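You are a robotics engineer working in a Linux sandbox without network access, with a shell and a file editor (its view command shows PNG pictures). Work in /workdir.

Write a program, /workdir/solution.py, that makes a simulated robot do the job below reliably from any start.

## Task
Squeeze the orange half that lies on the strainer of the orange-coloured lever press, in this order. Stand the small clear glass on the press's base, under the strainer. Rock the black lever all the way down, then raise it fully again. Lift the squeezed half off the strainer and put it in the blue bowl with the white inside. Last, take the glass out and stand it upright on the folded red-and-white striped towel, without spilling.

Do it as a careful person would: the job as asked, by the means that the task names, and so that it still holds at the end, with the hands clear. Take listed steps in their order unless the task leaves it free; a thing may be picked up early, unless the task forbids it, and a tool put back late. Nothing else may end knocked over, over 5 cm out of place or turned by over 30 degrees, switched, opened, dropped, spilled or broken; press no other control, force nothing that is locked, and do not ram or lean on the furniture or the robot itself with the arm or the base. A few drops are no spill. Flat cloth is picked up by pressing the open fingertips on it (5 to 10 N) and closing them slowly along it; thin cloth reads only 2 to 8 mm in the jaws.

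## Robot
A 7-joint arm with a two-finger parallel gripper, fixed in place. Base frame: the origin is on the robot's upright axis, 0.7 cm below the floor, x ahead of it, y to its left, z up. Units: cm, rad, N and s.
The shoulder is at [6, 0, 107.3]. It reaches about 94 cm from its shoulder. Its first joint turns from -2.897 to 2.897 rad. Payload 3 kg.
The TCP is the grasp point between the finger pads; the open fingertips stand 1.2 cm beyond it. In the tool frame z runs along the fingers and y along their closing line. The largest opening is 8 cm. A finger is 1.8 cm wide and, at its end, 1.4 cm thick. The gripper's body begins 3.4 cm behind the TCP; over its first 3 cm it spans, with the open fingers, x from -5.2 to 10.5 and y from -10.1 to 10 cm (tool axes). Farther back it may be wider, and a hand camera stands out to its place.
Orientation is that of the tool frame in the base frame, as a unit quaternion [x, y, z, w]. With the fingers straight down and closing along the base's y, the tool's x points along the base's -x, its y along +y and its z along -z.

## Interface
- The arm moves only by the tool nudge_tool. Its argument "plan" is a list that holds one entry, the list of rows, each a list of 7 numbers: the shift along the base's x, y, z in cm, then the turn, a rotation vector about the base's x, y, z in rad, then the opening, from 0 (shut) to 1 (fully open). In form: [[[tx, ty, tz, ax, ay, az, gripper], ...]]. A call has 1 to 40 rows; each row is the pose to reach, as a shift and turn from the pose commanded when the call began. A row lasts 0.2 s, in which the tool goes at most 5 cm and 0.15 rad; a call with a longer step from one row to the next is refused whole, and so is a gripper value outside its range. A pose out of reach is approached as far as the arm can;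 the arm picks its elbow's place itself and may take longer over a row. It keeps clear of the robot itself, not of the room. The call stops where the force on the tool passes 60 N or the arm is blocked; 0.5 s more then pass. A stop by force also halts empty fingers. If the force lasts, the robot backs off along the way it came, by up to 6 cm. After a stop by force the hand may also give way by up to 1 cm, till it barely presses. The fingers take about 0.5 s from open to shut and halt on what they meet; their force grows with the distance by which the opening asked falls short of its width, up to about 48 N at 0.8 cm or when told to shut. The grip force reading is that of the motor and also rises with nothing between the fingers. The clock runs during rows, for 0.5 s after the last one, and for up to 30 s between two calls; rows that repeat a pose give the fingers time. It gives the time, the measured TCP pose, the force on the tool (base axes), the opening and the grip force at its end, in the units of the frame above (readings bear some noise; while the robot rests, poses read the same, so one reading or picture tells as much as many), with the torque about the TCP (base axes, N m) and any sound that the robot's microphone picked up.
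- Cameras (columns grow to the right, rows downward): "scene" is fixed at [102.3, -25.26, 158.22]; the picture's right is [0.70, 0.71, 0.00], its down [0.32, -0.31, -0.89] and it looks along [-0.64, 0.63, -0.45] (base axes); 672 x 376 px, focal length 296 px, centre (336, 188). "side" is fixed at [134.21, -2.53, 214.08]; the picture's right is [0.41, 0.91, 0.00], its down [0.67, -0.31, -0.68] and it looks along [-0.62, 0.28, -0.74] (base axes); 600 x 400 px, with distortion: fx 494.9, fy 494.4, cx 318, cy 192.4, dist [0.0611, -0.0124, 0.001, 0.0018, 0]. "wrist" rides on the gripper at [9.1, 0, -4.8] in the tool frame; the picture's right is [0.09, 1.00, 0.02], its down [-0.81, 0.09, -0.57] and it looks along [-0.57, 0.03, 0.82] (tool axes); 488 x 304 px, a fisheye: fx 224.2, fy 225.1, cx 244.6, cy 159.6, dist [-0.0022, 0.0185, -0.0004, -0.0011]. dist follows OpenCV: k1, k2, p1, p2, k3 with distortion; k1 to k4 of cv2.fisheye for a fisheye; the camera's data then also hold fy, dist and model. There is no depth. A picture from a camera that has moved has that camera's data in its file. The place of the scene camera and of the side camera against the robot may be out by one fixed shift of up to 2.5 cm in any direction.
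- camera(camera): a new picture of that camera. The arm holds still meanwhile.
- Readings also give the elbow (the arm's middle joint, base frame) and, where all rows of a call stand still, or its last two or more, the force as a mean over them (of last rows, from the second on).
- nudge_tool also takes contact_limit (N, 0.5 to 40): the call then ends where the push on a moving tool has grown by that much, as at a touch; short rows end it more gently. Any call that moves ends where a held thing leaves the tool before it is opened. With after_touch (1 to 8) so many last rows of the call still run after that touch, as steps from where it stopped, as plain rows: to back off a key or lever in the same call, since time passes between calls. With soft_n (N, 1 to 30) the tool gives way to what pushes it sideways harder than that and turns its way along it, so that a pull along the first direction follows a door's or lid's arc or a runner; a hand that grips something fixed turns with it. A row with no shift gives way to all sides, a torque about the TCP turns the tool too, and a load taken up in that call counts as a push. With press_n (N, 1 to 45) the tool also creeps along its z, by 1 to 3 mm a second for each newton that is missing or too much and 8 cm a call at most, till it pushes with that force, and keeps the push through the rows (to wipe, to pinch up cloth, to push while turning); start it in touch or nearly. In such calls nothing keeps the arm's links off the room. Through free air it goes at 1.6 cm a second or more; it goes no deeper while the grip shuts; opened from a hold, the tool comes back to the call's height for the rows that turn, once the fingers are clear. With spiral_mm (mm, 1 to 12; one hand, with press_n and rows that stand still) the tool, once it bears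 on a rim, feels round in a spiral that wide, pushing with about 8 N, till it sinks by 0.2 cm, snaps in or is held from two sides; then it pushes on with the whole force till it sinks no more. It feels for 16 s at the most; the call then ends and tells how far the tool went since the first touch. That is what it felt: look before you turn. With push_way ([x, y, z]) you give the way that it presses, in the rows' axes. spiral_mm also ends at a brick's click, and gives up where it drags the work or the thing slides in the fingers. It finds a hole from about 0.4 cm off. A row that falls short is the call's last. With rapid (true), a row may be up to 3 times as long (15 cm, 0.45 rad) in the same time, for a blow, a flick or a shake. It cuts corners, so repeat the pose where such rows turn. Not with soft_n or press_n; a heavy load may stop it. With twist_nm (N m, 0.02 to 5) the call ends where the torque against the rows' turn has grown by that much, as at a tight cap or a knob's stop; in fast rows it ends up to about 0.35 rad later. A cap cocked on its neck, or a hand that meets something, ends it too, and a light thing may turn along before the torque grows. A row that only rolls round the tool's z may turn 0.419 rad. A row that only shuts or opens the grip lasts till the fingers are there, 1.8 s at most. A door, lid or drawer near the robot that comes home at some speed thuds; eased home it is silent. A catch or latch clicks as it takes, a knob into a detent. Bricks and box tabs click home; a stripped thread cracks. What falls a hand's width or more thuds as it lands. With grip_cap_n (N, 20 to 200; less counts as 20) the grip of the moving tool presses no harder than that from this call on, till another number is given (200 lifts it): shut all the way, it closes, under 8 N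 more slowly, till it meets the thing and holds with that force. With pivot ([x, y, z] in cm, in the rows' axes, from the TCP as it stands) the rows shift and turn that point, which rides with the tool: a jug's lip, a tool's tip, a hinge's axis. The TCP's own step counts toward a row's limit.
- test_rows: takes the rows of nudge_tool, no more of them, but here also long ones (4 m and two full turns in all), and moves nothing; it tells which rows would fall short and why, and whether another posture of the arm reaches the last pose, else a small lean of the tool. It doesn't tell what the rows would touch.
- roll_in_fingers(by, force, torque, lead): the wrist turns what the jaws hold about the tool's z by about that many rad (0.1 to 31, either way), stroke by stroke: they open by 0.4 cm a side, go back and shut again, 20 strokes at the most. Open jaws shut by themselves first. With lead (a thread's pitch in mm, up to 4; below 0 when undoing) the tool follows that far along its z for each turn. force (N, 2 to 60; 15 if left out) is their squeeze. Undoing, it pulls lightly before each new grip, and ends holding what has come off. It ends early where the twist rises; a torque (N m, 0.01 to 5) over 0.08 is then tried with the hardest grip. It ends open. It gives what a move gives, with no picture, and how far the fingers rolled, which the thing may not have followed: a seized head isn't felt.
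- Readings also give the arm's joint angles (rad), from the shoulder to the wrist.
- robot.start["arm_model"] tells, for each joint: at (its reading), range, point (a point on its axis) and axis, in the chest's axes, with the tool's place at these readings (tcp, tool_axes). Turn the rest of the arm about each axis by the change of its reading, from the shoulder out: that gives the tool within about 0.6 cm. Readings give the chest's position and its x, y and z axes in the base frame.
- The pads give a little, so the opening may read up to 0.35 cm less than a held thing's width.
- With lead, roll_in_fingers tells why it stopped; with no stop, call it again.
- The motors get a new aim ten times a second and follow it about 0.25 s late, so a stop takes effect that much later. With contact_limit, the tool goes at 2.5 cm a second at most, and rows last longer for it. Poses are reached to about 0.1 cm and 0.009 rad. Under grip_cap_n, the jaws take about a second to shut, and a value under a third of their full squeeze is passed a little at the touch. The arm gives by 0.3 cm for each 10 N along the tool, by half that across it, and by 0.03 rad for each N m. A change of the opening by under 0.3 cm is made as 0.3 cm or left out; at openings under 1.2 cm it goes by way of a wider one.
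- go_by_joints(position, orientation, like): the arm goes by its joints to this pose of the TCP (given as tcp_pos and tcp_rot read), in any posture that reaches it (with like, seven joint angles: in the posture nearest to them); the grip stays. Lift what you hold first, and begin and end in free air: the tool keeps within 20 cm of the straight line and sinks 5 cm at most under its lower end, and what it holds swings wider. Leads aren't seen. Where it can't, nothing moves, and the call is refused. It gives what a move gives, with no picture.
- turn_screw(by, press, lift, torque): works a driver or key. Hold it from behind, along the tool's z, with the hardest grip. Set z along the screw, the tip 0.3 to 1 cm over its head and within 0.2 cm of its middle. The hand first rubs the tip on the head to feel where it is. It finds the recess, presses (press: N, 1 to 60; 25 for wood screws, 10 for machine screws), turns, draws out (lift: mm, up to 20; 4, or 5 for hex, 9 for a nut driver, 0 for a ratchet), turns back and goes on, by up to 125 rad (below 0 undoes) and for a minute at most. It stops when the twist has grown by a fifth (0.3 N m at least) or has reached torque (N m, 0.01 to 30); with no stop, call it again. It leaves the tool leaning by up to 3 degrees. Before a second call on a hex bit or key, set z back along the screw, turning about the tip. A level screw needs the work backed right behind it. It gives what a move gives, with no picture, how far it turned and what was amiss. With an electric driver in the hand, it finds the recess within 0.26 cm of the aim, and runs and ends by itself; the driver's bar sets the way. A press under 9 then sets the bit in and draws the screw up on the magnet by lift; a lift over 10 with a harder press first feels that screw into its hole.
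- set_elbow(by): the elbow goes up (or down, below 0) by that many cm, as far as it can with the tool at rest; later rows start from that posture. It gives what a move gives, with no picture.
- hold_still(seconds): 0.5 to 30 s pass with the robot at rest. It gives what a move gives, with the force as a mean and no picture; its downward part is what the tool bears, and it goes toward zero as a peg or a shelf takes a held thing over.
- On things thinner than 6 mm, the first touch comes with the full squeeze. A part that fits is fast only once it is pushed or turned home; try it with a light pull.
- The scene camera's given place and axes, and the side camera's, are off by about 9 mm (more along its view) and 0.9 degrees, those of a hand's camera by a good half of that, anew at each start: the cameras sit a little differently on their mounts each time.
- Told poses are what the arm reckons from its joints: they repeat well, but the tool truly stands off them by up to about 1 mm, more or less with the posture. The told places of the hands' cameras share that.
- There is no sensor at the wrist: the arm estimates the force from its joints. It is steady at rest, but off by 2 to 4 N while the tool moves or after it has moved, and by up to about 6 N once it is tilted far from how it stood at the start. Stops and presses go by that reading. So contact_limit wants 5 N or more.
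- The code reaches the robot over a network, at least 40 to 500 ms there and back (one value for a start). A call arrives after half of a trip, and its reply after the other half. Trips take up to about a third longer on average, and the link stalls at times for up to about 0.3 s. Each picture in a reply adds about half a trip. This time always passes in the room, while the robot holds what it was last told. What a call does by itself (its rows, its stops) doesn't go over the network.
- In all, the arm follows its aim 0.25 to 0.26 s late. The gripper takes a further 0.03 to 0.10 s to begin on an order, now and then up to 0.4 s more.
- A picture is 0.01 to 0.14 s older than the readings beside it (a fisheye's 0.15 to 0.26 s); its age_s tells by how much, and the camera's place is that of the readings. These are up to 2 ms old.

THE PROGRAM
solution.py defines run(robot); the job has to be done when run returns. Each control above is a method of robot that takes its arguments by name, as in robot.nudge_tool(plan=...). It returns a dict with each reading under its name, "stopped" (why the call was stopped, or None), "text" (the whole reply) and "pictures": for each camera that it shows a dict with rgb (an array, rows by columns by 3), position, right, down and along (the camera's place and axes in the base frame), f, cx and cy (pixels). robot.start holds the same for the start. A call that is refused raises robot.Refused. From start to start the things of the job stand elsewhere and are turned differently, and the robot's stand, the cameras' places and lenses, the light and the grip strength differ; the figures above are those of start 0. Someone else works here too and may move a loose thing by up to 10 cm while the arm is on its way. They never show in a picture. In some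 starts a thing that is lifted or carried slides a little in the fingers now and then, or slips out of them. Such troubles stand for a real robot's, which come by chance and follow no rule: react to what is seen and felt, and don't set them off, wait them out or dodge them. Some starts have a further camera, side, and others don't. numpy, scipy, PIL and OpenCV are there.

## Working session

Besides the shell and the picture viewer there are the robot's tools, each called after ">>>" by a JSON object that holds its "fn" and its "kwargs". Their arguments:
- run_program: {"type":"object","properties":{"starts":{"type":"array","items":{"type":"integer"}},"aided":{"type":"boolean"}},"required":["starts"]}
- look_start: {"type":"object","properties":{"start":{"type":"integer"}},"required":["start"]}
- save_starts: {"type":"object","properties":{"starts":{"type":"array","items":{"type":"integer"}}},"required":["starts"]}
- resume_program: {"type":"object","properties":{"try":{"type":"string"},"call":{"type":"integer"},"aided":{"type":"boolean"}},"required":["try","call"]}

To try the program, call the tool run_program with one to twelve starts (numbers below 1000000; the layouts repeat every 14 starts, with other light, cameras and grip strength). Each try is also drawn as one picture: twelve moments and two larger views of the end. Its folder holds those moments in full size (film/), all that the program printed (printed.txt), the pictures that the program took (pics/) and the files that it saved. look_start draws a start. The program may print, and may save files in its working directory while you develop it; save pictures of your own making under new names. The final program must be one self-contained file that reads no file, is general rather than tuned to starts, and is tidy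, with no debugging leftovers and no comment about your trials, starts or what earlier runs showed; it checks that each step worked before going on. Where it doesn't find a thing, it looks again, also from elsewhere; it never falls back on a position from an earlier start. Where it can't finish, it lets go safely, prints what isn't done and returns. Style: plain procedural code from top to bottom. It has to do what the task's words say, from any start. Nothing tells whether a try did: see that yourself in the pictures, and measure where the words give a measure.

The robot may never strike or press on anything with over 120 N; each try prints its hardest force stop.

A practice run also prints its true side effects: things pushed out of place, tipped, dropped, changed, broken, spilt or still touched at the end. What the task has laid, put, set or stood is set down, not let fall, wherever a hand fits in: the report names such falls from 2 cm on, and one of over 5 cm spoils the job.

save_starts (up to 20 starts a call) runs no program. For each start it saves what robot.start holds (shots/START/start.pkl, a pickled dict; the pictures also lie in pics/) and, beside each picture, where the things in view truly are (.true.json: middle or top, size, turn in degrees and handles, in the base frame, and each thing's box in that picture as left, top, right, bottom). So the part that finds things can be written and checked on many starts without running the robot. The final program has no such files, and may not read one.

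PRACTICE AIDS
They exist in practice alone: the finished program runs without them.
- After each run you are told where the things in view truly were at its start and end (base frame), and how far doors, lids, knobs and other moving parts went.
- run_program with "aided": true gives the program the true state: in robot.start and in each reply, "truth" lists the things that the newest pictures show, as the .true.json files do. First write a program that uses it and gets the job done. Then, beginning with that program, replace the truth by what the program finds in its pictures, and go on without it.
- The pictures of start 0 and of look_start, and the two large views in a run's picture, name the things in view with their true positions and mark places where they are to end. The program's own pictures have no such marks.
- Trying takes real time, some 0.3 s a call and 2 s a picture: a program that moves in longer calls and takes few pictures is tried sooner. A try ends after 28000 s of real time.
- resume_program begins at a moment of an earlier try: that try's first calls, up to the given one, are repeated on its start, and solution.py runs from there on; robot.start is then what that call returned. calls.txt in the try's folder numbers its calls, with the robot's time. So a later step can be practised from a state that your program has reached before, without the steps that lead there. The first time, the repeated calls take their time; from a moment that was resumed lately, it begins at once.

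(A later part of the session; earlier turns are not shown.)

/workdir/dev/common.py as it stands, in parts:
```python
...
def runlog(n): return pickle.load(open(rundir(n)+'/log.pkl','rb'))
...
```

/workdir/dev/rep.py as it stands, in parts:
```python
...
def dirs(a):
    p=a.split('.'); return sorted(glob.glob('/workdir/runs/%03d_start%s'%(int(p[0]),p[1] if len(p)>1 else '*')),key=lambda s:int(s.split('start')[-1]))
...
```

```bash
cd /workdir/dev; cat parts/a_head.py parts/g_task.py
```

```text
"""Squeeze an orange half with a lever press, then put the half in the bowl and the glass on the towel.

Lengths are in cm and angles in rad. A pose or frame is a pair (position, matrix whose columns are the axes).
The dict `job` carries the robot, its last reading and all that has been found so far.
"""
import itertools

import cv2
import numpy as np
from scipy import ndimage, optimize
from scipy.spatial.transform import Rotation

DEG = np.pi / 180
UP = np.array([0.0, 0.0, 1.0])
ATTEMPTS = 6
FULL_OPENING, HELD_WIDTH = 8.0, 4.0

# The arm with all joints at zero, from the shoulder.
JOINT_POINTS = np.array([[0, 0, 0], [0, 0, 0], [0, 0, 31.6], [8.25, 0, 31.6], [0, 0, 70], [0, 0, 70], [-8.8, 0, 80.7]])
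JOINT_AXES = np.eye(3)[[2, 1, 2, 1, 2, 1, 2]]
TCP_AT_ZERO = np.array([-8.8, 0, 90.7])
STRAIGHT_ELBOW = 0.47
CAMERA_TILT = 35 * DEG
# Balls that cover the arm (link, x, y, z, radius) and, in the tool's axes, the hand (x, y, z, radius).
ARM_BALLS = np.array([
    [2, 0, 0, 21, 7.5], [2, 8.25, 5.5, 31.6, 7], [3, 8.25, -5.5, 31.6, 7], [3, 0, 0, 41, 7], [4, 0, 1, 49, 7],
    [4, 0, 7, 55, 4.5], [4, 0, 9, 62, 4.5], [4, 0, 8, 70, 6], [5, 0, 0, 70, 6], [5, -8.8, 0, 66.5, 5.7],
    [5, -8.8, 0, 72, 5.5]])
HAND_BALLS = np.array(
    [[0, y, -5.5, 2.1] for y in np.linspace(-8.3, 8.3, 9)] + [[0, y, -7.8, 3.0] for y in np.linspace(-7.4, 7.4, 5)]
    + [[0, 0, -12.8, 4.6], [0, 6, -12.3, 3], [0, -6, -12.3, 3], [10, 0, -6.1, 1.9], [6, 0, -8, 1.2], [-3.6, 0, -7, 2.3],
       [0, 4.6, 0.3, 0.9], [0, -4.6, 0.3, 0.9], [0, 5.2, -2, 1.3], [0, -5.2, -2, 1.3]])
BALL_LINKS = np.r_[ARM_BALLS[:, 0], [6] * len(HAND_BALLS)].astype(int)
BALL_POINTS = np.r_[ARM_BALLS[:, 1:4], HAND_BALLS[:, :3] + TCP_AT_ZERO]
BALL_RADII = np.r_[ARM_BALLS[:, 4], HAND_BALLS[:, 3]]

# The press in its own frame: origin on the middle of the grate, x to the right, y toward the column.
GRATE_HEIGHT, GRATE_RADIUS = 2.0, 4.9
BASE_HALF_WIDTH, BASE_FRONT, BASE_BACK, BASE_CORNER = 8.5, -21.5, 9.5, 7.0
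RING_TOP, RING_RADIUS = 13.9, 5.2
HINGE = np.array([0.0, 7.8, 19.2])
LEVER_UP, LEVER_LENGTH, HANDLE_WIDTH = 62 * DEG, 28.3, 2.6
SEAT = np.array([0.0, 0.35, 13.2])
ORANGE_RADIUS = 3.55
BOWL_RADIUS, BOWL_HEIGHT = 7.3, 5.8
TOWEL_HALF, TOWEL_HEIGHT = 7.3, 1.7
# A typical glass; its radii go with its height, which is measured.
GLASS_HEIGHT, RIM_RATIO, FOOT_RATIO = 8.9, 0.358, 0.28
# Worktops are about this high. It only seeds the measurement.
USUAL_COUNTER = 91.5

# Looks over the counter: the spot (to the right of the press, back from the edge), then swing, distance, dip, camera up.
SURVEY = ((5, 24, 0, 55, 55, False), (15, 24, -30, 42, 55, False), (0, 22, 0, 32, 50, False),
          (-16, 12, -25, 34, 65, False), (-25, 32, 0, 38, 70, False), (-32, 14, 30, 34, 60, False),
          (-38, 26, -20, 32, 52, False), (-30, 18, -45, 34, 50, True), (-14, 18, -40, 34, 48, True))
# Steps by which the hand nears the glass: so far back from it, so far above it.
APPROACH = ((12, 12), (10, 5), (6.5, 0.5), (4.2, 0))


class Failure(Exception):
    """A step that can't be completed."""


# ---------------------------------------------------------------- the glass

def deliver(job, name, ways, tolerance, step):
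    """Carry the held thing up to a target, wherever that now is. Gives the rest of the way, or None if it slipped out."""
    for _ in range(ATTEMPTS):
        route = onward_route(job, ways(job, job["pose"]))
        if carry(job, route[:3], step) and stayed(job, name, tolerance):
            return route[3:]
        if not holding(job):
            return None
    raise Failure("the %s doesn't stay in one place" % name)


def glass_pose(job, foot, yaw, back=0.0, lift=0.0):
    """The hand round a glass standing at foot, or that far back from it and above it.

    The hand is nearly level with its camera on top, so that the strainer passes between the two.
    """
    tall = job["glass height"]
    height = np.clip(16.0 - job["eye"][0][0], tall - 2.0, tall - 1.2)
    short = max(0.5, RIM_RATIO * tall - 2.65)
    return foot - (short + back) * heading(yaw) + (height + lift) * UP, aim(yaw, 10 * DEG, camera_up=True)


def slants(job, point):
    """Ways for the level hand to face a point. The wrist stays off the counter only if it comes in at a slant."""
    return bearing(job, point) - np.array([18, 30, 45, 62, 80, 100]) * DEG


def carried(job, pose, clearance=1.4):
    """This pose at the height at which the glass just clears the press's base and the towel."""
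    return at_height(pose[0], glass_pose(job, job["grate"], 0, lift=clearance + sag(job))[0][2]), pose[1]


def under_strainer(job, pose):
    return apart(pose[0], job["grate"]) < 10


def ways_to_grate(job, gripped):
    """Options for carrying the glass from where it was gripped to under the strainer."""
    grate, lifted = job["grate"], carried(job, gripped, 0.7 if under_strainer(job, gripped) else 1.4)
    yaws = azimuth(job["press"][1][:, 1]) - np.arange(-10, 81, 10) * DEG
    return [(back / 20, [lifted, drawn_back(lifted, back), carried(job, glass_pose(job, grate, yaw, 12)),
                         glass_pose(job, grate, yaw, 0, min(0.7 + sag(job), 1.2))])
            for yaw in yaws for back in (0, 9) if 0.2 < np.sin(bearing(job, grate) - yaw) < 0.93]


def ways_to_towel(job, gripped):
    """Options for carrying the glass from where it was gripped to the towel and leaving it there."""
    clearance, backs = (0.7, (12, 17)) if under_strainer(job, gripped) else (1.4, (0, 9))
    lifted, options = carried(job, gripped, clearance), []
    for yaw, back, (short, nearer) in itertools.product(slants(job, job["towel"]), backs, ((12, 0), (8, 0), (8, 2.5))):
        top = job["towel"] + TOWEL_HEIGHT * UP - nearer * heading(bearing(job, job["towel"]))
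        standing = glass_pose(job, top, yaw)
        options.append(((back - short) / 6 + 2 * nearer,
                        [lifted, carried(job, drawn_back(lifted, back)), carried(job, drawn_back(standing, short)),
                         carried(job, standing, 0.7), drawn_back(standing, 8)]))
    return options


def leave_glass(job, way_out):
    """Back off from the glass through these poses and see where it stands. Gives the views of it."""
    views = []
    for pose in way_out:
        glide(job, [pose], 1.2)
        views.append(look(job))
    if len(views) < 2 or not (update(job, "glass", views, 4) or update(job, "glass", views, 13)):
        search(job, "glass")
    return views


def pick_up_glass(job, ways_on):
    """Close in on the glass in short steps, looking at it after each, and grip it. True if it is held."""
    planned, misses = job["glass"], 0
    options = [(penalty, [glass_pose(job, planned, yaw, *step) for step in (APPROACH[0], APPROACH[2], (0, 0))] + poses)
               for yaw in slants(job, planned) for penalty, poses in ways_on(job, glass_pose(job, planned, yaw))]
    route = begin_route(job, options, ignore=("glass",))
    if route is None:
        raise Failure("I can't reach the glass")
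    yaw = facing(route[0])
    for number, step in enumerate(APPROACH):
        if not feel_toward(job, glass_pose(job, job["glass"], yaw, *step)):
            break
        foot = find_glass(job, [look(job)], job["glass"], 4)
        if foot is not None and apart(foot, planned) < 1.2:
            job["glass"] = 0.7 * job["glass"] + 0.3 * foot
        elif (misses := misses + 1) > job["false alarms"]:
            break
    else:
        if feel_toward(job, glass_pose(job, job["glass"], yaw)) and grip(job, "glass", 200) > HELD_WIDTH:
            return True
        open_hand(job)
    leave_glass(job, [glass_pose(job, job["glass"], yaw, *step) for step in APPROACH[min(number, 2)::-1]])
    job["false alarms"] = misses if apart(job["glass"], planned) < 1 else 0
    return False


def set_glass_down(job):
    """Lower the glass till it stands, let go and back off. Gives the views of it."""
    pose, yaw = job["pose"], facing(job["pose"])
    job["glass"] = onto_ground(job, pose[0] - glass_pose(job, 0, yaw)[0])
    if holding(job):
        feel_toward(job, glass_pose(job, job["glass"], yaw, 0, -2.5), 0.15, 6)
        way_out = [glass_pose(job, job["glass"], yaw, *step) for step in APPROACH[2::-1]]
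    else:
        # A glass that has slipped out stands somewhere under the hand, so the hand must not sink.
        way_out = onward_route(job, [(-rise - far / 3, [shifted(drawn_back(pose, far * part), rise * UP) for part in (0, 0.6, 1)])
                                     for rise in (5, 2.5, 0) for far in (13, 8, 3)])
    open_hand(job)
    return leave_glass(job, way_out)


def stand_glass_under_strainer(job):
    if not pick_up_glass(job, ways_to_grate):
        return False
    rest = deliver(job, "grate", ways_to_grate, 0.7, 0.7)
    if rest:
        feel_toward(job, rest[0])
    set_glass_down(job)
    return apart(job["glass"], job["grate"]) < 1.3


def stand_glass_on_towel(job):
    if not pick_up_glass(job, ways_to_towel):
        return False
    for _ in range(2):
        rest = deliver(job, "towel", ways_to_towel, 1.5, 0.7)
        if not rest or not feel_toward(job, rest[0]) or over_stripes(job):
            break
    if not update(job, "towel", set_glass_down(job), 25):
        search(job, "towel")
    return apart(job["glass"], job["towel"]) < TOWEL_HALF - 3


# ---------------------------------------------------------------- the lever

def lever_poses(job, angles, pitches):
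    """The hand on the handle at these angles of the lever; pitches are the hand's at the bottom and at the top."""
    press, radius = job["press"], LEVER_LENGTH - 3.0
    return [(to_world(press, HINGE + radius * np.array([0, -np.cos(angle), np.sin(angle)])),
             aim(azimuth(press[1][:, 1]), np.interp(angle, [0, LEVER_UP], pitches))) for angle in angles]


def lever_angle(job):
    _, y, z = to_local(job["press"], job["pose"][0]) - HINGE
    return np.arctan2(z, -y)


def press_lever_home(job, pitches):
    """Swing the gripped lever down, then press on bit by bit till it goes no further. Gives the last angle asked."""
    asked, step, stalls = 4 * DEG, 0.8 * DEG, 0
    follow(job, lever_poses(job, np.linspace(lever_angle(job), asked, 8), pitches))
    while stalls < 2 and asked > -12 * DEG and not job["reading"]["stopped"]:
        before = lever_angle(job)
        origin, goal = lever_poses(job, [asked, asked - step], pitches)
        follow(job, [goal] * 2, origin)
        asked -= step
        stalls = stalls + 1 if before - lever_angle(job) < 0.3 * step else 0
    return lever_angle(job) if job["reading"]["stopped"] else asked


def glass_strayed(job):
    """True if the glass shows away from the grate."""
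    foot = find_glass(job, [look(job)], job["grate"], 12)
    return foot is not None and apart(foot, job["grate"]) > 4


def rock_lever(job):
    if apart(job["glass"], job["grate"]) > 1.3 and not stand_glass_under_strainer(job):
        return False
    options = []
    for bottom, top in itertools.product(np.arange(45, 91, 7.5) * DEG, np.arange(30, 101, 10) * DEG):
        poses = lever_poses(job, np.linspace(LEVER_UP, -4 * DEG, 6), (bottom, top))
        options.append((abs(top - bottom - 20 * DEG) + 2 * max(0, 65 * DEG - bottom),
                        [shifted(poses[0], -8 * poses[0][1][:, 2])] + poses))
    route = begin_route(job, options, ignore=("lever",))
    if route is None:
        raise Failure("I can't reach the lever")
    pitches = [np.arctan2(-axes[2, 2], -axes[2, 0]) for _, axes in (route[-1], route[1])]
    done = strayed = False
    if feel_toward(job, route[1]) and abs(grip(job, "lever", 200) - HANDLE_WIDTH) < 1:
        asked = 12 * DEG
        follow(job, lever_poses(job, np.linspace(LEVER_UP, asked, 32), pitches))
        strayed = not job["false alarms"] and glass_strayed(job)
        if not strayed:
            asked = press_lever_home(job, pitches)
            note(job, job["robot"].hold_still(seconds=2))
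        bottom = lever_angle(job)
        poses = lever_poses(job, np.linspace(asked, min(bottom, 0) + LEVER_UP - 0.8 * DEG, 40), pitches)
        done = follow(job, poses, poses[0]) and bottom < 3 * DEG and job["reading"]["opening"] > HANDLE_WIDTH - 1
    open_hand(job)
    glide(job, route[:1])
    if not done:
        search(job, "grate")
        search(job, "glass")
        job["false alarms"] += strayed and apart(job["glass"], job["grate"]) < 1.3
    return done


# ---------------------------------------------------------------- the orange

def on_strainer(job):
    return job["orange"][2] > job["counter"] + 10


def ways_to_orange(job):
    """Options for reaching the orange: from the front while it is under the plunger, else from above."""
    orange, options = job["orange"], []
    if on_strainer(job):
        for swing, pitch in itertools.product(np.array([0, -18, 18, -36, 36]) * DEG, np.array([45, 38]) * DEG):
            over = at_height(orange, job["grate"][2] + RING_TOP + 3.3), aim(azimuth(job["press"][1][:, 1]) + swing, pitch)
            options.append((abs(swing) + 5 * abs(pitch - 45 * DEG), [drawn_back(over, 11), over, shifted(over, -1.3 * UP)]))
    else:
        for swing, pitch in itertools.product(np.arange(-90, 91, 22.5) * DEG, np.array([90, 78, 66, 58]) * DEG):
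            down = orange + 2.6 * UP, aim(bearing(job, orange) + swing, pitch)
            options.append((abs(swing) / 2 + 3 * abs(pitch - 76 * DEG),
                            [shifted(down, -back * down[1][:, 2]) for back in (13, 3.5, 0)]))
    return options


def ways_to_bowl(job, gripped):
    """Options for carrying the orange into the bowl, straight or round the front of the press, and coming out again."""
    bowl, options = job["bowl"], []
    corner = to_world(job["press"], [12, -16, 14]), gripped[1]
    for swing, pitch in itertools.product(np.array([0, -20, 20, -40, 40, -65]) * DEG, np.arange(40, 89, 8) * DEG):
        down = bowl + np.interp(pitch / DEG, [40, 48, 56], [6.1, 4.7, 3.7]) * UP, aim(bearing(job, bowl) + swing, pitch)
        before, over = drawn_back((bowl + 17 * UP, down[1]), 6), (bowl + 11 * UP, down[1])
        penalty = abs(swing) + 20 * max(0, 56 * DEG - pitch) + 4 * abs(pitch - 64 * DEG)
        options += [(penalty + extra, [via, before, over, down, over, before]) for extra, via in ((0, gripped), (1, corner))]
    return options


def lose_orange(job):
    """Get clear of an orange that isn't in the fingers and see where it lies."""
    job["orange"] = onto_ground(job, job["pose"][0])
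    if apart(job["pose"][0], job["grate"]) < 10:
        glide(job, [shifted(job["pose"], 0.5 * UP), shifted(drawn_back(job["pose"], 9), 2 * UP)], 1)
    open_hand(job, 4)
    glide(job, [shifted(job["pose"], max(0, job["counter"] + 15 - job["pose"][0][2]) * UP)])
    open_hand(job)
    search(job, "orange")


def rest_orange_on_ring(job):
    """In the strainer the fingers reach only the dome's slope. With the half on the front of the ring, they reach its rim."""
    start = job["pose"]
    if grip(job, "orange", 30) > HELD_WIDTH:
        carry(job, [shifted(drawn_back(start, back), 1.2 * UP) for back in (0, 3.6)], 0.7)
        feel_toward(job, shifted(drawn_back(start, 3.6), 0.65 * UP), 0.15, 6)
        open_hand(job)
        feel_toward(job, shifted(drawn_back(start, 4.2), -0.55 * UP), 0.15, 6)


def pick_up_orange(job):
    seat = to_world(job["press"], SEAT)
    seated = on_strainer(job) and apart(job["orange"], seat) < 1.8
    planned = job["orange"] = seat if seated else job["orange"]
    route = begin_route(job, ways_to_orange(job))
    if route is None:
        raise Failure("I can't reach the orange half")
    before, over, down = route
    if not on_strainer(job) and (not update(job, "orange", [look(job)], 3) or apart(job["orange"], planned) > 1):
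        return False
    feel_toward(job, over)
    if not feel_toward(job, shifted(down, -1.2 * UP), 0.15, 6):
        glide(job, [shifted(job["pose"], 0.1 * UP)], 0.5)
    if seated:
        rest_orange_on_ring(job)
    grip(job, "orange", 30)
    return carry(job, [(at_height(job["pose"][0], over[0][2]), over[1]), before], 1.2)


def put_orange_in_bowl(job):
    rest = pick_up_orange(job) and deliver(job, "bowl", ways_to_bowl, 0.6, 1.8)
    if rest:
        feel_toward(job, rest[0], 0.3, 6)
        # Fingers that spread inside the bowl can wedge in it, so they open only a little and give way if they meet it.
        wanted = job["reading"]["opening"] + 0.55
        opening = open_hand(job, wanted)
        if opening < wanted - 0.2:
            open_hand(job, opening - 0.4)
        glide(job, rest[1:], 1.5)
        open_hand(job)
        job["orange"] = job["bowl"]
        if not update(job, "orange", [look(job)], 5):
            search(job, "orange")
    else:
        lose_orange(job)
    return apart(job["orange"], job["bowl"]) < BOWL_RADIUS - 2


# ---------------------------------------------------------------- the job

def let_go_safely(job):
    """Set down what is held right where it is, and draw the hand back from it."""
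    if job["held"]:
        if job["held"] != "lever" and holding(job):
            feel_toward(job, (at_height(job["pose"][0], job["counter"] + 2), job["pose"][1]), 0.3, 6)
        open_hand(job, job["reading"]["opening"] + 1.2)
        glide(job, [shifted(job["pose"], -8 * job["pose"][1][:, 2])], 1)


def run(robot):
    start = robot.start
    model = start["arm_model"]
    low, high = np.array(model["range"], float).T
    low[3] = STRAIGHT_ELBOW
    job = {"robot": robot, "shoulder": np.add(start["chest position"], model["point"][0]), "low": low, "high": high,
           "grip": 1.0, "held": None, "mount": np.zeros(6), "counter": USUAL_COUNTER, "glass height": GLASS_HEIGHT,
           "chance": np.random.default_rng(0), "afield": 0}
    note(job, start)
    position, axes = camera_frame(start["pictures"]["wrist"])
    job["eye"] = to_local(job["pose"], position), job["pose"][1].T @ axes
    steps = [(first_look, "finding the press"), (survey, "finding the other things"),
             (stand_glass_under_strainer, "standing the glass under the strainer"), (rock_lever, "rocking the lever"),
             (put_orange_in_bowl, "putting the orange half in the bowl"),
             (stand_glass_on_towel, "standing the glass on the towel")]
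    for number, (step, _) in enumerate(steps):
        job["false alarms"] = 0
        try:
            if not any(step(job) for _ in range(ATTEMPTS)):
                raise Failure("it didn't work in %d attempts" % ATTEMPTS)
        except (Failure, robot.Refused) as trouble:
            print(f"Stopped: {trouble}. Not done: {', '.join(name for _, name in steps[number:])}.")
            let_go_safely(job)
            return
    print("Done.")
```

```bash
cd /workdir/dev; cat parts/b_geom.py parts/c_move.py
```

```text
# ---------------------------------------------------------------- geometry

def turn_z(angle):
    return Rotation.from_rotvec(UP * angle).as_matrix()


def heading(angle):
    return np.array([np.cos(angle), np.sin(angle), 0.0])


def azimuth(vector):
    return np.arctan2(vector[1], vector[0])


def unit(vectors):
    return vectors / (np.linalg.norm(vectors, axis=-1, keepdims=True) + 1e-9)


def to_world(frame, points):
    return frame[0] + np.asarray(points, float) @ frame[1].T


def to_local(frame, points):
    return (points - frame[0]) @ frame[1]


def at_height(point, z):
    return np.array([point[0], point[1], z])


def shifted(pose, shift):
    return pose[0] + shift, pose[1]


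def facing(pose):
    return azimuth(pose[1][:, 2])


def drawn_back(pose, distance):
    return shifted(pose, -distance * heading(facing(pose)))


def apart(points, other):
    """The distance in plan."""
    return np.linalg.norm((points - other)[..., :2], axis=-1)


def aim(yaw, pitch, camera_up=False):
    """Tool axes for fingers that point along yaw, dip by pitch and close level."""
    z = heading(yaw) * np.cos(pitch) - UP * np.sin(pitch)
    y = heading(yaw + np.pi / 2) * (-1 if camera_up else 1)
    return np.c_[np.cross(y, z), y, z]


def bearing(job, point):
    return azimuth(point - job["shoulder"])


def outside_rectangle(x, y, xs, ys, corner=0.0):
    """Signed distance to a rectangle with round corners."""
    dx = np.maximum(xs[0] - x, x - xs[1]) + corner
    dy = np.maximum(ys[0] - y, y - ys[1]) + corner
    return np.hypot(np.maximum(dx, 0), np.maximum(dy, 0)) + np.minimum(np.maximum(dx, dy), 0) - corner


def outside_base(x, y):
    return outside_rectangle(x, y, (-BASE_HALF_WIDTH, BASE_HALF_WIDTH), (BASE_FRONT, BASE_BACK), BASE_CORNER)


def on_counter(job, points):
    x, y, _ = np.moveaxis(to_local(job["room"], points), -1, 0)
    return (x > -125) & (x < 3) & (y > -1) & (y < 62)


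def onto_ground(job, points):
    """The points set down on what lies under them: the counter, the press's base or the towel."""
    x, y, _ = np.moveaxis(to_local(job["press"], points), -1, 0)
    rise = np.maximum(GRATE_HEIGHT * (outside_base(x, y) < 0), TOWEL_HEIGHT * (apart(points, job["towel"]) < TOWEL_HALF))
    return points + (job["counter"] + rise - points[..., 2])[..., None] * UP


# ---------------------------------------------------------------- planning

def link_frames(job, postures):
    """How each link is turned and shifted from the zero posture, for many postures at once."""
    turn = np.tile(np.eye(3), (len(postures), 1, 1))
    shift = np.tile(job["shoulder"], (len(postures), 1))
    turns, shifts = [], []
    for point, axis, angle in zip(JOINT_POINTS, JOINT_AXES, postures.T):
        cross = np.cross(np.eye(3), axis)
        joint = np.eye(3) + np.sin(angle)[:, None, None] * cross + (1 - np.cos(angle))[:, None, None] * (cross @ cross)
        shift = shift + turn @ point
        turn = turn @ joint
        shift = shift - turn @ point
        turns.append(turn)
        shifts.append(shift)
    return np.stack(turns, 1), np.stack(shifts, 1)


def tool_poses(job, postures):
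    turns, shifts = link_frames(job, postures)
    return turns[:, 6] @ TCP_AT_ZERO + shifts[:, 6], turns[:, 6]


def reach(job, postures, positions, axes, rounds):
    """Move each posture to its pose with the least joint motion, as the arm does. Also gives how far it misses."""
    for _ in range(rounds):
        turns, shifts = link_frames(job, postures)
        tcp = turns[:, 6] @ TCP_AT_ZERO + shifts[:, 6]
        twist = Rotation.from_matrix(axes @ turns[:, 6].transpose(0, 2, 1)).as_rotvec()
        error = np.c_[(positions - tcp) / 30, twist]
        lines = np.einsum("njab,jb->nja", turns, JOINT_AXES)
        points = np.einsum("njab,jb->nja", turns, JOINT_POINTS) + shifts
        columns = np.concatenate([np.cross(lines, tcp[:, None] - points) / 30, lines], 2)
        square = columns.transpose(0, 2, 1) @ columns + 1e-3 * np.eye(6)
        step = (columns @ np.linalg.solve(square, error[..., None]))[..., 0]
        step /= np.maximum(1, np.abs(step).max(1, keepdims=True) / 0.3)
        postures = np.clip(postures + step, job["low"], job["high"])
    return postures, np.linalg.norm(error, axis=1)


def solids(job, ignore):
    """What the arm has to keep off: (frame, x range, y range, z range, corner radius) for each."""
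    def post(point, radius, height):
        return (np.asarray(point, float), np.eye(3)), (-radius, radius), (-radius, radius), (0, height), radius

    room, press = job["room"], job["press"]
    door = to_world(room, [-71, 33, 0]), room[1] @ turn_z(32 * DEG)
    lever = to_world(press, HINGE), press[1] @ Rotation.from_rotvec([np.pi / 2 - LEVER_UP, 0, 0]).as_matrix()
    found = {
        "counter": (room, (-300, 0), (0, 70), (-90, 0), 0),
        "drawers": (room, (-300, 0), (-25, 0), (-90, -4), 0),
        "wall": (room, (-300, 20), (61, 90), (0, 150), 0),
        "half wall": (room, (-0.5, 14), (-2, 70), (-90, 25), 0),
        "ledge": (room, (-7, 20), (-6, 70), (21, 30), 0),
        "cabinet": (room, (-125, -70), (32, 70), (47, 150), 0),
        "door ajar": (door, (-48, 0), (-2, 25), (47, 150), 0),
        "trunk": post(job["shoulder"] - 40 * UP, 8.5, 43),
        "mast": post(job["shoulder"] + [-24, 17, -40], 3.5, 90),
        "mast head": post(job["shoulder"] + [-20.5, 20, 45], 9, 9),
        "base": (press, (-BASE_HALF_WIDTH, BASE_HALF_WIDTH), (BASE_FRONT, BASE_BACK), (-5, 0), BASE_CORNER),
        "column": (press, (-2.3, 2.3), (5.6, 9.6), (0, 21), 1),
        "strainer": post(to_world(press, SEAT - 1.2 * UP), RING_RADIUS, RING_TOP - SEAT[2] + 1.2),
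        "plunger": (lever, (-3.4, 3.4), (-3.2, 0), (4, 11), 0),
        "lever": (lever, (-1.4, 1.4), (-1.4, 1.4), (0, LEVER_LENGTH), 1.4),
    }
    for name, radius, height in (("bowl", BOWL_RADIUS + 0.5, BOWL_HEIGHT), ("towel", 1.4 * TOWEL_HALF, TOWEL_HEIGHT),
                                 ("glass", 4.0, GLASS_HEIGHT + 1)):
        if name in job:
            found[name] = post(job[name], radius, height)
    return [solid for name, solid in found.items() if name not in ignore]


def gaps(job, postures, ignore=()):
    """The free distance round each ball of the arm, for each posture."""
    turns, shifts = link_frames(job, postures)
    balls = np.einsum("njab,jb->nja", turns[:, BALL_LINKS], BALL_POINTS) + shifts[:, BALL_LINKS]
    nearest = np.inf
    for frame, xs, ys, zs, corner in solids(job, ignore):
        x, y, z = np.moveaxis(to_local(frame, balls), -1, 0)
        nearest = np.minimum(nearest, outside_rectangle(outside_rectangle(x, y, xs, ys, corner), z, (-np.inf, 0), zs))
    return nearest - BALL_RADII


def seed_postures(job, pose):
    """Elbow-up postures from which to look for a way to hold this pose."""
    toward = bearing(job, pose[0])
    wrist = [0.0, 1.3, 0.0]
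    if pose[1][2, 0] > 0.6:
        side = np.sign(np.sin(azimuth(pose[1][:, 2]) - toward))
        wrist = [1.8 * side, 1.0, 0.5 * side]
    return [[toward + swing, lean, -swing, 2.0, *wrist] for swing, lean in ((0, 0.2), (0.9, 0.6), (-0.9, 0.6))]


def best_route(job, options, ignore=(), from_here=False, least_gap=-0.3):
    """Of (penalty, poses) options, the one that the arm can follow with most room to spare.

    Gives its poses and the posture to begin it in, or None.
    """
    if from_here:
        options = [(penalty, [job["pose"]] + poses) for penalty, poses in options]
    starts = [(k, seed) for k, (_, poses) in enumerate(options)
              for seed in ([job["posture"]] if from_here else seed_postures(job, poses[0]))]
    which = np.array([k for k, _ in starts])
    positions = np.array([[pose[0] for pose in poses] for _, poses in options])[which]
    axes = np.array([[pose[1] for pose in poses] for _, poses in options])[which]
    first, miss = reach(job, np.array([seed for _, seed in starts]), positions[:, 0], axes[:, 0], 30)
    postures, gap = first, gaps(job, first, ignore)
    allowed = np.minimum(gap - 0.3, least_gap) if from_here else least_gap
    slack = np.minimum(first - job["low"], job["high"] - first)
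    travel = np.abs(first - job["posture"]).max(1)
    for leg in range(1, positions.shape[1]):
        shift = positions[:, leg] - positions[:, leg - 1]
        twist = Rotation.from_matrix(axes[:, leg] @ axes[:, leg - 1].transpose(0, 2, 1)).as_rotvec()
        steps = 1 + int(max(np.linalg.norm(shift, axis=1).max() / 3, np.linalg.norm(twist, axis=1).max() / 0.2))
        for part in np.arange(1, steps + 1) / steps:
            before = postures
            postures, off = reach(job, postures, positions[:, leg - 1] + part * shift,
                                  Rotation.from_rotvec(part * twist).as_matrix() @ axes[:, leg - 1], 3)
            miss = np.maximum(miss, off)
            gap = np.minimum(gap, gaps(job, postures, ignore))
            slack = np.minimum(slack, np.minimum(postures - job["low"], job["high"] - postures))
            travel += np.abs(postures - before).max(1)
    cost = np.array([penalty for penalty, _ in options])[which] + 0.15 * travel
    cost += 2 * np.exp(-np.maximum(gap, -3) / 1.2).sum(1) + 4 * np.exp(-slack / 0.15).sum(1)
    cost[(miss > 0.006) | (gap < allowed).any(1)] = np.inf
    best = np.argmin(cost)
    if np.isinf(cost[best]):
        return None
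    return options[which[best]][1][int(from_here):], first[best]


def free_way(job, goal):
    """Postures to pass through on the way to the goal posture, with room all along; or None."""
    def roomy(postures, margin):
        near = np.abs(postures - ends[:, None]).max(2, keepdims=True)
        return (gaps(job, postures) > np.minimum(margin, (end_gaps[:, None] - 0.3 + margin * near).min(0))).all(1)

    def passable(froms, tos, margin):
        ways = np.linspace(*np.broadcast_arrays(froms, tos), 20)
        return roomy(ways.reshape(-1, 7), margin).reshape(20, -1).all(0)

    def length(froms, tos):
        return np.linalg.norm((tos - froms) * [1.5, 1.5, 1, 1, 0.6, 0.6, 0.4], axis=-1)

    start = job["posture"]
    ends = np.array([start, goal])
    end_gaps = gaps(job, ends)
    if passable(start, ends[1:], 4)[0]:
        return [goal]
    chance = np.random.default_rng(0)
    for spread, margin in ((0.25, 4), (0.5, 4), (0.4, 3), (0.7, 2), (0.4, 1)):
        vias = np.clip(np.linspace(start, goal, 300) + chance.normal(0, spread, (300, 7)), job["low"], job["high"])
        vias = vias[roomy(vias, margin)]
        firsts, seconds = (vias[passable(end, vias, margin)] for end in ends)
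        total = length(start, firsts)[:, None] + length(firsts[:, None], seconds) + length(seconds, goal)
        a, b = np.unravel_index(np.argsort(total, axis=None)[:400], total.shape)
        good = np.flatnonzero(passable(firsts[a], seconds[b], margin))
        if len(good):
            return [firsts[a[good[0]]], seconds[b[good[0]]], goal]
    return None


# ---------------------------------------------------------------- moving

def note(job, reading):
    job["reading"] = reading
    job["pose"] = np.array(reading["tcp_pos"], float), Rotation.from_quat(reading["tcp_rot"]).as_matrix()
    job["posture"] = np.array(reading["joint angles"], float)
    job["narrowest"] = min(reading["opening"], job["narrowest"] if job["held"] else FULL_OPENING)


def follow(job, poses, origin=None, **limits):
    """One row for each pose, counted from origin or else from where the tool is. True unless the call was stopped."""
    origin = origin or job["pose"]
    for begin in range(0, len(poses), 40):
        batch = poses[begin:begin + 40]
        rows = [np.r_[position - origin[0], Rotation.from_matrix(axes @ origin[1].T).as_rotvec(), job["grip"]].tolist()
                for position, axes in batch]
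        note(job, job["robot"].nudge_tool(plan=[rows], **limits))
        if job["reading"]["stopped"]:
            return False
        origin = batch[-1]
    return True


def glide(job, goals, step=2.5, **limits):
    """Straight lines through the goal poses, eased at both ends, at up to `step` cm a row."""
    poses = []
    for start, goal in zip([job["pose"]] + goals, goals):
        shift = goal[0] - start[0]
        twist = Rotation.from_matrix(goal[1] @ start[1].T).as_rotvec()
        count = 1 + int(max(np.linalg.norm(shift) / step, np.linalg.norm(twist) / 0.1))
        pace = np.convolve(np.ones(count), np.ones(3 if step > 1 else 1))
        for part in np.cumsum(pace) / pace.sum():
            poses.append((start[0] + part * shift, Rotation.from_rotvec(part * twist).as_matrix() @ start[1]))
    return follow(job, poses + poses[-1:], **limits)


def feel_toward(job, goal, step=0.5, limit=7):
    """Move to the goal but stop at a touch. True if it got there. A stop counts as a touch only if it repeats."""
    for attempt in range(5):
        before = job["pose"][0]
        if glide(job, [goal], step, contact_limit=limit) or np.linalg.norm(job["pose"][0] - goal[0]) < 0.15:
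            return True
        if attempt and np.linalg.norm(job["pose"][0] - before) < 0.3:
            break
        step, limit = min(step, 0.25), 5
    return False


def open_hand(job, width=FULL_OPENING):
    """Gives the opening reached."""
    job["grip"], job["held"] = min(width / FULL_OPENING, 1.0), None
    follow(job, [job["pose"]] * 6)
    return job["reading"]["opening"]


def grip(job, name, force):
    """Shut the hand on a thing. Gives the opening reached."""
    job["grip"], job["held"] = 0.0, name
    follow(job, [job["pose"]] * 6, grip_cap_n=force)
    return job["reading"]["opening"]


def turn_joints(job, posture):
    """Go evenly to this posture. True if it got there."""
    robot = job["robot"]
    count = int(np.abs(posture - job["posture"]).max() / 0.9 + 0.95)
    stops = np.linspace(job["posture"], posture, count + 1)[1:]
    for like, position, axes in zip(stops, *tool_poses(job, stops)):
        try:
            note(job, robot.go_by_joints(position=position.tolist(), like=like.tolist(),
                                         orientation=Rotation.from_matrix(axes).as_quat().tolist()))
        except robot.Refused:
            follow(job, list(zip(*tool_poses(job, np.linspace(job["posture"], like, 36)))))
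        if job["reading"]["stopped"]:
            return False
    return True


def travel(job, posture):
    """Take the empty hand through free air to another posture. True if it got there."""
    way = free_way(job, posture)
    return way is not None and all(turn_joints(job, goal) for goal in way)


def begin_route(job, options, ignore=(), least_gap=-0.3):
    """Choose the best option and bring the empty hand to its first pose. Gives the option's poses, or None."""
    for allowance in (0, 0, 0.9, 0.9):
        choice = options and best_route(job, options, ignore, least_gap=least_gap - allowance)
        if choice:
            poses, posture = choice
            if travel(job, posture) and glide(job, poses[:1], 1):
                return poses
            options = [option for option in options if not np.allclose(option[1][0][1], poses[0][1])]
    return None


def onward_route(job, options):
    """The poses of the best option for going on from here with something in the hand."""
    for least_gap in (-0.3, -1.2):
        choice = best_route(job, options, ("glass" if job["held"] == "glass" else "bowl",), True, least_gap)
        if choice:
            return choice[0]
    raise Failure("I find no way to carry the %s on" % job["held"])


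def holding(job):
    return job["reading"]["opening"] > HELD_WIDTH


def sag(job):
    """How far a held glass has slid down. It widens upward, so that spreads the fingers."""
    spread = job["reading"]["opening"] - job["narrowest"] if job["held"] == "glass" else 0
    return min(spread / (2 * (RIM_RATIO - FOOT_RATIO)), 1.5)


def carry(job, goals, step):
    """Glide with something in the hand. False if it has slipped out or slid down."""
    allowed = sag(job) + 0.4
    for goal in goals:
        if np.linalg.norm(goal[0] - job["pose"][0]) > 0.2 and not glide(job, [goal], step):
            note(job, job["robot"].hold_still(seconds=1))
            if holding(job):
                feel_toward(job, goal)
        if not holding(job) or sag(job) > allowed:
            return False
    return True
```

```bash
cd /workdir/dev; cat parts/f_survey.py; cat show.py rep.py t28.py; export OMP_NUM_THREADS=1 OPENBLAS_NUM_THREADS=1; python rep.py 21.44
```

```text
# ---------------------------------------------------------------- looking round

def look_at(job, target, swing, distance, dip, camera_up=False):
    """A wrist picture of the target from about this far, this steeply and this much to the side; or None."""
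    options = []
    for yaw, far, steep in itertools.product(np.array([0, -15, 15, -35, 35]) * DEG, (1, 0.8, 1.25, 1.6),
                                             np.array([0, -14, 14, -28, 28]) * DEG):
        pitch = dip + steep + (-CAMERA_TILT if camera_up else CAMERA_TILT)
        axes = aim(bearing(job, target) + swing + yaw, pitch, camera_up)
        eye = job["eye"][0] + far * distance * job["eye"][1][:, 2]
        options.append((3 * abs(yaw) + 4 * abs(np.log(far)) + 3 * abs(steep), [(target - axes @ eye, axes)]))
    return look(job) if begin_route(job, options, least_gap=3) else None


def search(job, name):
    """Find a thing that isn't where it was, looking from more and more places and further and further round."""
    views = []
    for swing, distance, dip, half in ((0, 30, 55, 0), (-35, 32, 50, 0), (35, 32, 50, 14), (0, 48, 65, 30),
                                       (-50, 45, 55, 45), (50, 45, 55, 60)):
        view = look_at(job, at_height(job[name], job["counter"] + 3), swing * DEG, distance, dip * DEG)
        views += [view] if view else []
        if view and half and update(job, name, views, half):
            return
    raise Failure("I can't find the " + name)


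def stayed(job, name, tolerance):
    """With a full hand, see whether the target ahead is still in its place; if it doesn't show, look from higher up."""
    place, start, views = job[name], job["pose"], [look(job)]
    while not update(job, name, views, 25):
        if len(views) > 3:
            raise Failure("I can't find the " + name)
        options = [(abs(back - 6) / 5 - rise / 2, [shifted(drawn_back(job["pose"], back), rise * UP)])
                   for back in (0, 6, 10) for rise in (0, 4, 8)]
        if not carry(job, onward_route(job, options), 1.2):
            return False
        views.append(look(job))
    return apart(job[name], place) < tolerance and carry(job, [start], 1.2)


def first_look(job):
    """Find the press and the counter roughly. Till then the hand stays high and close to the robot, and only turns about."""
    views = {name: make_view(job, picture, name == "wrist") for name, picture in job["robot"].start["pictures"].items()}
    position, axes = job["pose"]
    toward = bearing(job, (find_press(job, views.values()) or job["pose"])[0])
    glide(job, [(job["shoulder"] + 32 * heading(toward) + 41 * UP, turn_z(toward - bearing(job, position)) @ axes)], 3.5)
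    views = [views["wrist"]]
    for yaw in toward + np.array([-15, 20, -55, 60, -100, 100]) * DEG:
        roll = job["posture"][6] + azimuth(-job["pose"][1][:, 0]) - yaw
        turn_joints(job, np.r_[job["posture"][:6], azimuth(heading(roll))])
        views.append(look(job))
        job["press"] = len(views) > 2 and find_press(job, views)
        job["room"] = job["press"] and find_room(job, views)
        if job["room"]:
            return True
    raise Failure("I can't find the press on the counter")


def survey(job):
    """Look over the counter with the wrist camera and measure where everything stands. Each round looks further afield."""
    views = []
    for along, depth, swing, distance, dip, camera_up in SURVEY:
        spot = [to_local(job["room"], job["press"][0])[0] + along, depth] + job["chance"].normal(0, job["afield"], 2)
        view = look_at(job, to_world(job["room"], [*spot, 0]), swing * DEG, distance, dip * DEG, camera_up)
        views += [view] if view else []
    job["afield"] += 4
    press = calibrate(job, views) and fit_press(job, views, find_press(job, views))
    if not press:
        return False
    note_press(job, press)
    job["room"] = find_room(job, views) or job["room"]
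    for name, find in (("towel", find_towel), ("bowl", find_bowl), ("glass", find_glass)):
        place = find(job, views, to_world(job["room"], [-60, 30, 0]), 70)
        if place is None:
            return False
        job[name] = place
    return shows_orange(views, job["orange"] + 2 * UP, 1)
from common import *
import sys
from scipy.spatial.transform import Rotation as Rot
if __name__=='__main__':
  L=runlog(sys.argv[1]); a,b=(int(sys.argv[2]),int(sys.argv[3])) if len(sys.argv)>3 else (0,999)
  if a<0: a+=len(L)
  if b<0: b+=len(L)
  for i,(n,k,d) in enumerate(L):
    if not(a<=i<=b) or i==0: continue
    d['stack']=[x for x in d['stack'] if x[0]!='<']
    P=d['job'].get('press') or (np.zeros(3),np.eye(3)); s='>'.join(x.split(':')[0][:9]+(':'+x.split(':')[1] if j==len(d['stack'][:2])-1 or j==0 else '') for j,x in enumerate(d['stack'][:2]))
    if 'tcp_pos' in d:
        R=P[1].T@Rot.from_quat(d['tcp_rot']).as_matrix()
        print(i,s,n[:2],'p',np.round((d['tcp_pos']-P[0])@P[1],1),'yp',round(np.degrees(np.arctan2(-R[0,2],R[1,2]))),round(np.degrees(np.arcsin(-R[2,2]))),'F',np.round(np.array(d['ft_force'])@P[1]).astype(int),'o',d['opening'],(d['stopped'] or '').replace('the force on the tool changed by as much as was asked','TOUCH').split('; the comm')[0][8:150],*[l for l in d['text'].split('\n') if 'heard' in l])
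    else:
        print(i,s,n[:3],k.get('camera',''),d['stopped'] or '',*[f"{t['name'][:6]}{np.round((t['centre']-P[0])@P[1],1)}t{t['tilt']}" for t in d.get('truth') or [] if t['name'] in('juice glass','orange half')],*[f"lev {t['now']}" for t in d.get('truth') or [] if 'lever' in t['name'] and t['now']!=-62])
"""rep.py RUN[.START].. : finds (fit/err) per try, and odd stops"""
from common import *
import sys,re
def dirs(a):
    p=a.split('.'); return sorted(glob.glob('/workdir/runs/%03d_start%s'%(int(p[0]),p[1] if len(p)>1 else '*')),key=lambda s:int(s.split('start')[-1]))
def fm(x): return '-' if x is None else ','.join(('%.2f'%v).replace('0.','.',int(abs(v)<1)) for v in np.ravel(x))
if __name__=='__main__':
  for a in sys.argv[1:]:
    for D in dirs(a):
        L=runlog(D); print('==',D.split('/')[-1],end=''); last=None
        for i,(n,k,d) in enumerate(L[1:],1):
            st=[x.split(':')[0] for x in d['stack'] if x[0]!='<']
            if st and st[0]!=last: last=st[0]; print('\n ',last[:18],i,end=': ')
            s=d['stopped']
            if s and 'changed by as much' not in s: print(f'[{i} {s[:70]}]',end=' ')
            for f,nv,fit,e,x,t in d.get('finds',[]):
                if f=='find_press' and nv<4 and x is not None: continue
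                fit=None if fit is None else np.ravel(fit)[f=='calibrate' and 1 or 0]
                print(f"{f.replace('find_','')[:3]}{nv if nv>1 else ''}:{fm(fit)}/{fm(e)}",end=' ')
        print()
from common import *
import sys
from scipy.spatial.transform import Rotation as Rot
from rep import dirs
for a in sys.argv[1:]:
  for D in dirs(a):
    L=runlog(D); o=[]; sz=None
    for i,(n,k,d) in enumerate(L[1:],1):
        st=' '.join(d['stack'])
        if 'tcp_pos' in d: p=np.array(d['tcp_pos']); R=Rot.from_quat(d['tcp_rot']).as_matrix(); op=d['opening']
        if 'put_orange' in st and n!='camera' and 'plan' in k and k['plan'][0][0][6]==0: o.append(f"{d['opening']}/{d['grasp_force']:.0f}")
        if 'put_orange' in st and n=='camera' and 4<op<7.5:
            for t in d.get('truth',[]):
                if t['name']=='orange half': o.append(str(((t['centre']-p)@R).round(1))+f"t{t['tilt']}"); sz=t['size']
    print(D[-11:],sz,*o)
== 021_start44
  first_look 1: roo3:.99/-78.11,-30.40,-40.78 
  survey 7: cal9:.02/.09 pre9:1.14/.31,-1.34 fit9:.60/.25,-.89 roo9:.98/-79.38,-30.36,-39.59 tow9:.83/.97 bow9:.65/.12 gla9:.45/.03,-.15 
  stand_glass_under_ 35: gla:.81/.15 gla:.78/.13 gla:.77/.08 gla:.85/.19 fit:.37/.11,-1.94 gla3:.76/.14 
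  rock_lever 61: gla:.56/.21 
  put_orange_in_bowl 82: bow:.72/.08 ora:.69/.38 
  stand_glass_on_tow 107: gla:.58/.08 gla:.73/.19 gla:.70/.22 gla:.57/.15 tow:.84/.17 gla3:.49/.81 tow3:.84/.60 gla:.71/.20 gla:.72/.11 gla:.79/.11 gla:.80/.14 tow:.79/.25 gla3:.64/.29 tow3:.73/.22 
```

```bash
cd /workdir/dev; export OMP_NUM_THREADS=1 OPENBLAS_NUM_THREADS=1; python show.py 21.44 107 175; cat > t43.py <<'EOF'
from common import *
import sys
from rep import dirs
name=sys.argv[1]
for a in sys.argv[2:]:
  for D in dirs(a):
    L=runlog(D); last=None; print('==',D[-11:])
    for i,(n,k,d) in enumerate(L):
        for t in d.get('truth') or []:
            if name in t['name']:
                c=np.array(t.get('centre',t.get('top')))
                if last is None or np.linalg.norm(c-last)>.3: print(i,c,{x:t[x] for x in t if x in('turn','tilt')}); last=c
EOF
python t43.py towel 21.44; cat ../runs/021_start44/printed.txt; ls ../runs/021_start44
```

```text
107 stand_gla:1071>pick_up_g:1024 go p [ 16.7 -16.2  15.4] yp -91 56 F [0 1 1] o 8.0 
108 stand_gla:1071>pick_up_g:1024 go p [ 16.7 -16.2  15.4] yp -91 56 F [0 1 1] o 8.0 
109 stand_gla:1071>pick_up_g:1024 go p [  6.9 -12.2  17.3] yp -70 31 F [0 3 0] o 8.0 
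110 stand_gla:1071>pick_up_g:1024 go p [-7.9 -9.8 19.1] yp -39 10 F [-1  1 -4] o 8.0 
111 stand_gla:1071>pick_up_g:1024 nu p [-7.9 -9.8 19. ] yp -39 10 F [-1  1 -3] o 8.0 
112 stand_gla:1071>pick_up_g:1029 nu p [-7.8 -9.8 19.1] yp -39 10 F [-2  2 -3] o 8.0 
113 stand_gla:1071>pick_up_g:1031 cam wrist  juice [0.1 0.  4.2]t0 orange[20.8 -3.8  0.3]t0
114 stand_gla:1071>pick_up_g:1029 nu p [-6.6 -8.2 12. ] yp -39 10 F [-2  3 -2] o 8.0 
115 stand_gla:1071>pick_up_g:1031 cam wrist  juice [0.1 0.  4.2]t0 orange[20.8 -3.8  0.3]t0
116 stand_gla:1071>pick_up_g:1029 nu p [-4.5 -5.4  7.6] yp -39 10 F [-2  2 -3] o 8.0 
117 stand_gla:1071>pick_up_g:1031 cam wrist  juice [0.1 0.  4.2]t0 orange[20.8 -3.8  0.3]t0
118 stand_gla:1071>pick_up_g:1029 nu p [-3.  -3.7  7. ] yp -39 10 F [-2  2 -2] o 8.0 
119 stand_gla:1071>pick_up_g:1031 cam wrist  juice [0.1 0.  4.2]t0 orange[20.8 -3.8  0.3]t0
120 stand_gla:1071>pick_up_g:1037 nu p [-0.4 -0.4  7. ] yp -39 10 F [-2  2 -2] o 8.0 
121 stand_gla:1071>pick_up_g:1037 nu p [-0.4 -0.4  7. ] yp -39 10 F [-2  2 -2] o 5.91 
122 stand_gla:1074>deliver:954 nu p [-0.4 -0.4  7.7] yp -39 10 F [-2  2 -4] o 5.91 
123 stand_gla:1074>deliver:954 nu p [-7.9 -9.8  8.4] yp -39 10 F [-1  1 -2] o 5.74 
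124 stand_gla:1074>deliver:954 nu p [-35.6 -10.4   8.4] yp -26 10 F [-1  3 -4] o 5.74 
125 stand_gla:1074>deliver:954 nu p [-44.5 -10.5   8.5] yp -23 10 F [ 0  2 -4] o 5.73 
126 stand_gla:1074>deliver:954 cam wrist  juice [-44.2  -9.4   3.9]t6 orange[20.8 -3.8  0.3]t0
127 stand_gla:1075>feel_towa:347 nu p [-40.    0.5   7.8] yp -22 10 F [-2 -1 -3] o 5.74 
128 stand_gla:1075>over_stri:664 cam wrist  juice [-40.    0.6   3.3]t19 orange[20.8 -3.8  0.3]t0
129 stand_gla:1077>set_glass:1050 nu p [-39.9   0.5   7.2] yp -22 10 F [ 0  1 -2] o 5.74 in row 7: TOUCH
130 stand_gla:1077>set_glass:1050 nu p [-40.    0.5   7.2] yp -22 10 F [ 0  1 -2] o 5.74 in row 4: TOUCH
131 stand_gla:1077>set_glass:1056 nu p [-40.    0.6   7.2] yp -22 10 F [ 0  1 -2] o 8.0 
132 stand_gla:1077>set_glass:1057 nu p [-42.5  -5.5   7.2] yp -22 10 F [-1  2 -3] o 8.0 
133 stand_gla:1077>set_glass:1057 cam wrist  juice [-39.4  -0.6   2.2]t0 orange[20.8 -3.8  0.3]t0
134 stand_gla:1077>set_glass:1057 nu p [-43.8  -8.9  11.7] yp -22 10 F [-2  2 -2] o 8.0 
135 stand_gla:1077>set_glass:1057 cam wrist  juice [-39.4  -0.6   2.2]t0 orange[20.8 -3.8  0.3]t0
136 stand_gla:1077>set_glass:1057 nu p [-44.5 -10.6  18.8] yp -22 10 F [-2  1 -3] o 8.0 
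137 stand_gla:1077>set_glass:1057 cam wrist  juice [-39.4  -0.6   2.2]t0 orange[20.8 -3.8  0.3]t0
138 stand_gla:1071>pick_up_g:1024 go p [-44.4 -12.9  18.7] yp -22 10 F [-1  3 -3] o 8.0 
139 stand_gla:1071>pick_up_g:1024 nu p [-44.3 -12.9  18.7] yp -22 10 F [-2  3 -3] o 8.0 
140 stand_gla:1071>pick_up_g:1029 nu p [-44.3 -12.9  18.7] yp -22 10 F [-2  2 -3] o 8.0 
141 stand_gla:1071>pick_up_g:1031 cam wrist  juice [-39.4  -0.6   2.2]t0 orange[20.8 -3.8  0.3]t0
142 stand_gla:1071>pick_up_g:1029 nu p [-43.5 -10.8  11.3] yp -22 10 F [-1  2 -2] o 8.0 
143 stand_gla:1071>pick_up_g:1031 cam wrist  juice [-39.4  -0.6   2.2]t0 orange[20.8 -3.8  0.3]t0
144 stand_gla:1071>pick_up_g:1029 nu p [-42.   -7.4   6.4] yp -22 10 F [-2  0 -1] o 8.0 
145 stand_gla:1071>pick_up_g:1031 cam wrist  juice [-39.4  -0.6   2.2]t0 orange[20.8 -3.8  0.3]t0
146 stand_gla:1071>pick_up_g:1029 nu p [-41.2  -5.2   5.6] yp -22 10 F [-3  1 -3] o 8.0 
147 stand_gla:1071>pick_up_g:1031 cam wrist  juice [-39.4  -0.6   2.2]t0 orange[20.8 -3.8  0.3]t0
148 stand_gla:1071>pick_up_g:1037 nu p [-39.6  -1.3   5.5] yp -22 10 F [ 0  2 -1] o 8.0 
149 stand_gla:1071>pick_up_g:1037 nu p [-39.6  -1.3   5.5] yp -22 10 F [ 0  2 -1] o 5.78 
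150 stand_gla:1074>deliver:954 nu p [-39.6  -1.3   8.4] yp -22 10 F [-3  3 -4] o 5.78 
151 stand_gla:1074>deliver:954 nu p [-42.6  -1.9   8.5] yp -26 10 F [-1  2 -3] o 5.78 
152 stand_gla:1074>deliver:954 cam wrist  juice [-42.3  -1.1   5.1]t0 orange[20.8 -3.8  0.3]t0
153 stand_gla:1075>feel_towa:347 nu p [-37.3   8.9   7.7] yp -26 10 F [ 0  1 -4] o 5.78 
154 stand_gla:1075>over_stri:664 cam wrist  juice [-37.    9.6   4.4]t0 orange[20.8 -3.8  0.3]t0
155 stand_gla:1077>set_glass:1050 nu p [-37.3   8.9   7.2] yp -26 10 F [ 0  0 -2] o 5.78 in row 8: TOUCH
156 stand_gla:1077>set_glass:1050 nu p [-37.3   8.9   7.1] yp -26 10 F [ 0  0 -2] o 5.78 in row 4: TOUCH
157 stand_gla:1077>set_glass:1056 nu p [-37.3   8.9   7.1] yp -27 10 F [-1  0 -2] o 7.97 
158 stand_gla:1077>set_glass:1057 nu p [-40.2   3.2   7.2] yp -26 10 F [-3  3 -2] o 7.97 
159 stand_gla:1077>set_glass:1057 cam wrist  juice [-37.    9.6   3.8]t0 orange[20.8 -3.8  0.3]t0
160 stand_gla:1077>set_glass:1057 nu p [-41.8  -0.2  11.8] yp -27 10 F [-2  1 -3] o 7.97 
161 stand_gla:1077>set_glass:1057 cam wrist  juice [-37.    9.6   3.8]t0 orange[20.8 -3.8  0.3]t0
162 stand_gla:1077>set_glass:1057 nu p [-42.6  -1.8  18.7] yp -26 10 F [-1  3 -3] o 7.97 
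163 stand_gla:1077>set_glass:1057 cam wrist  juice [-37.    9.6   3.8]t0 orange[20.8 -3.8  0.3]t0
164  ho p [-42.6  -1.8  18.7] yp -26 10 F [-1  2 -3] o 7.97 
165  cam wrist  juice [-37.    9.6   3.8]t0 orange[20.8 -3.8  0.3]t0
166  cam scene  juice [-37.    9.6   3.8]t0 orange[20.8 -3.8  0.3]t0
== 021_start44
0 [ 70.3 -42.5  91.3] {'tilt': 0}
127 [ 72.2 -50.4  91.3] {'tilt': 0}
129 [ 72.  -50.9  91.3] {'tilt': 0}
131 [ 71.9 -51.2  91.3] {'tilt': 0}
Done.
cpu 25
calls.txt
film
film.png
log.pkl
pics
printed.txt
sol.txt
solution.py
```

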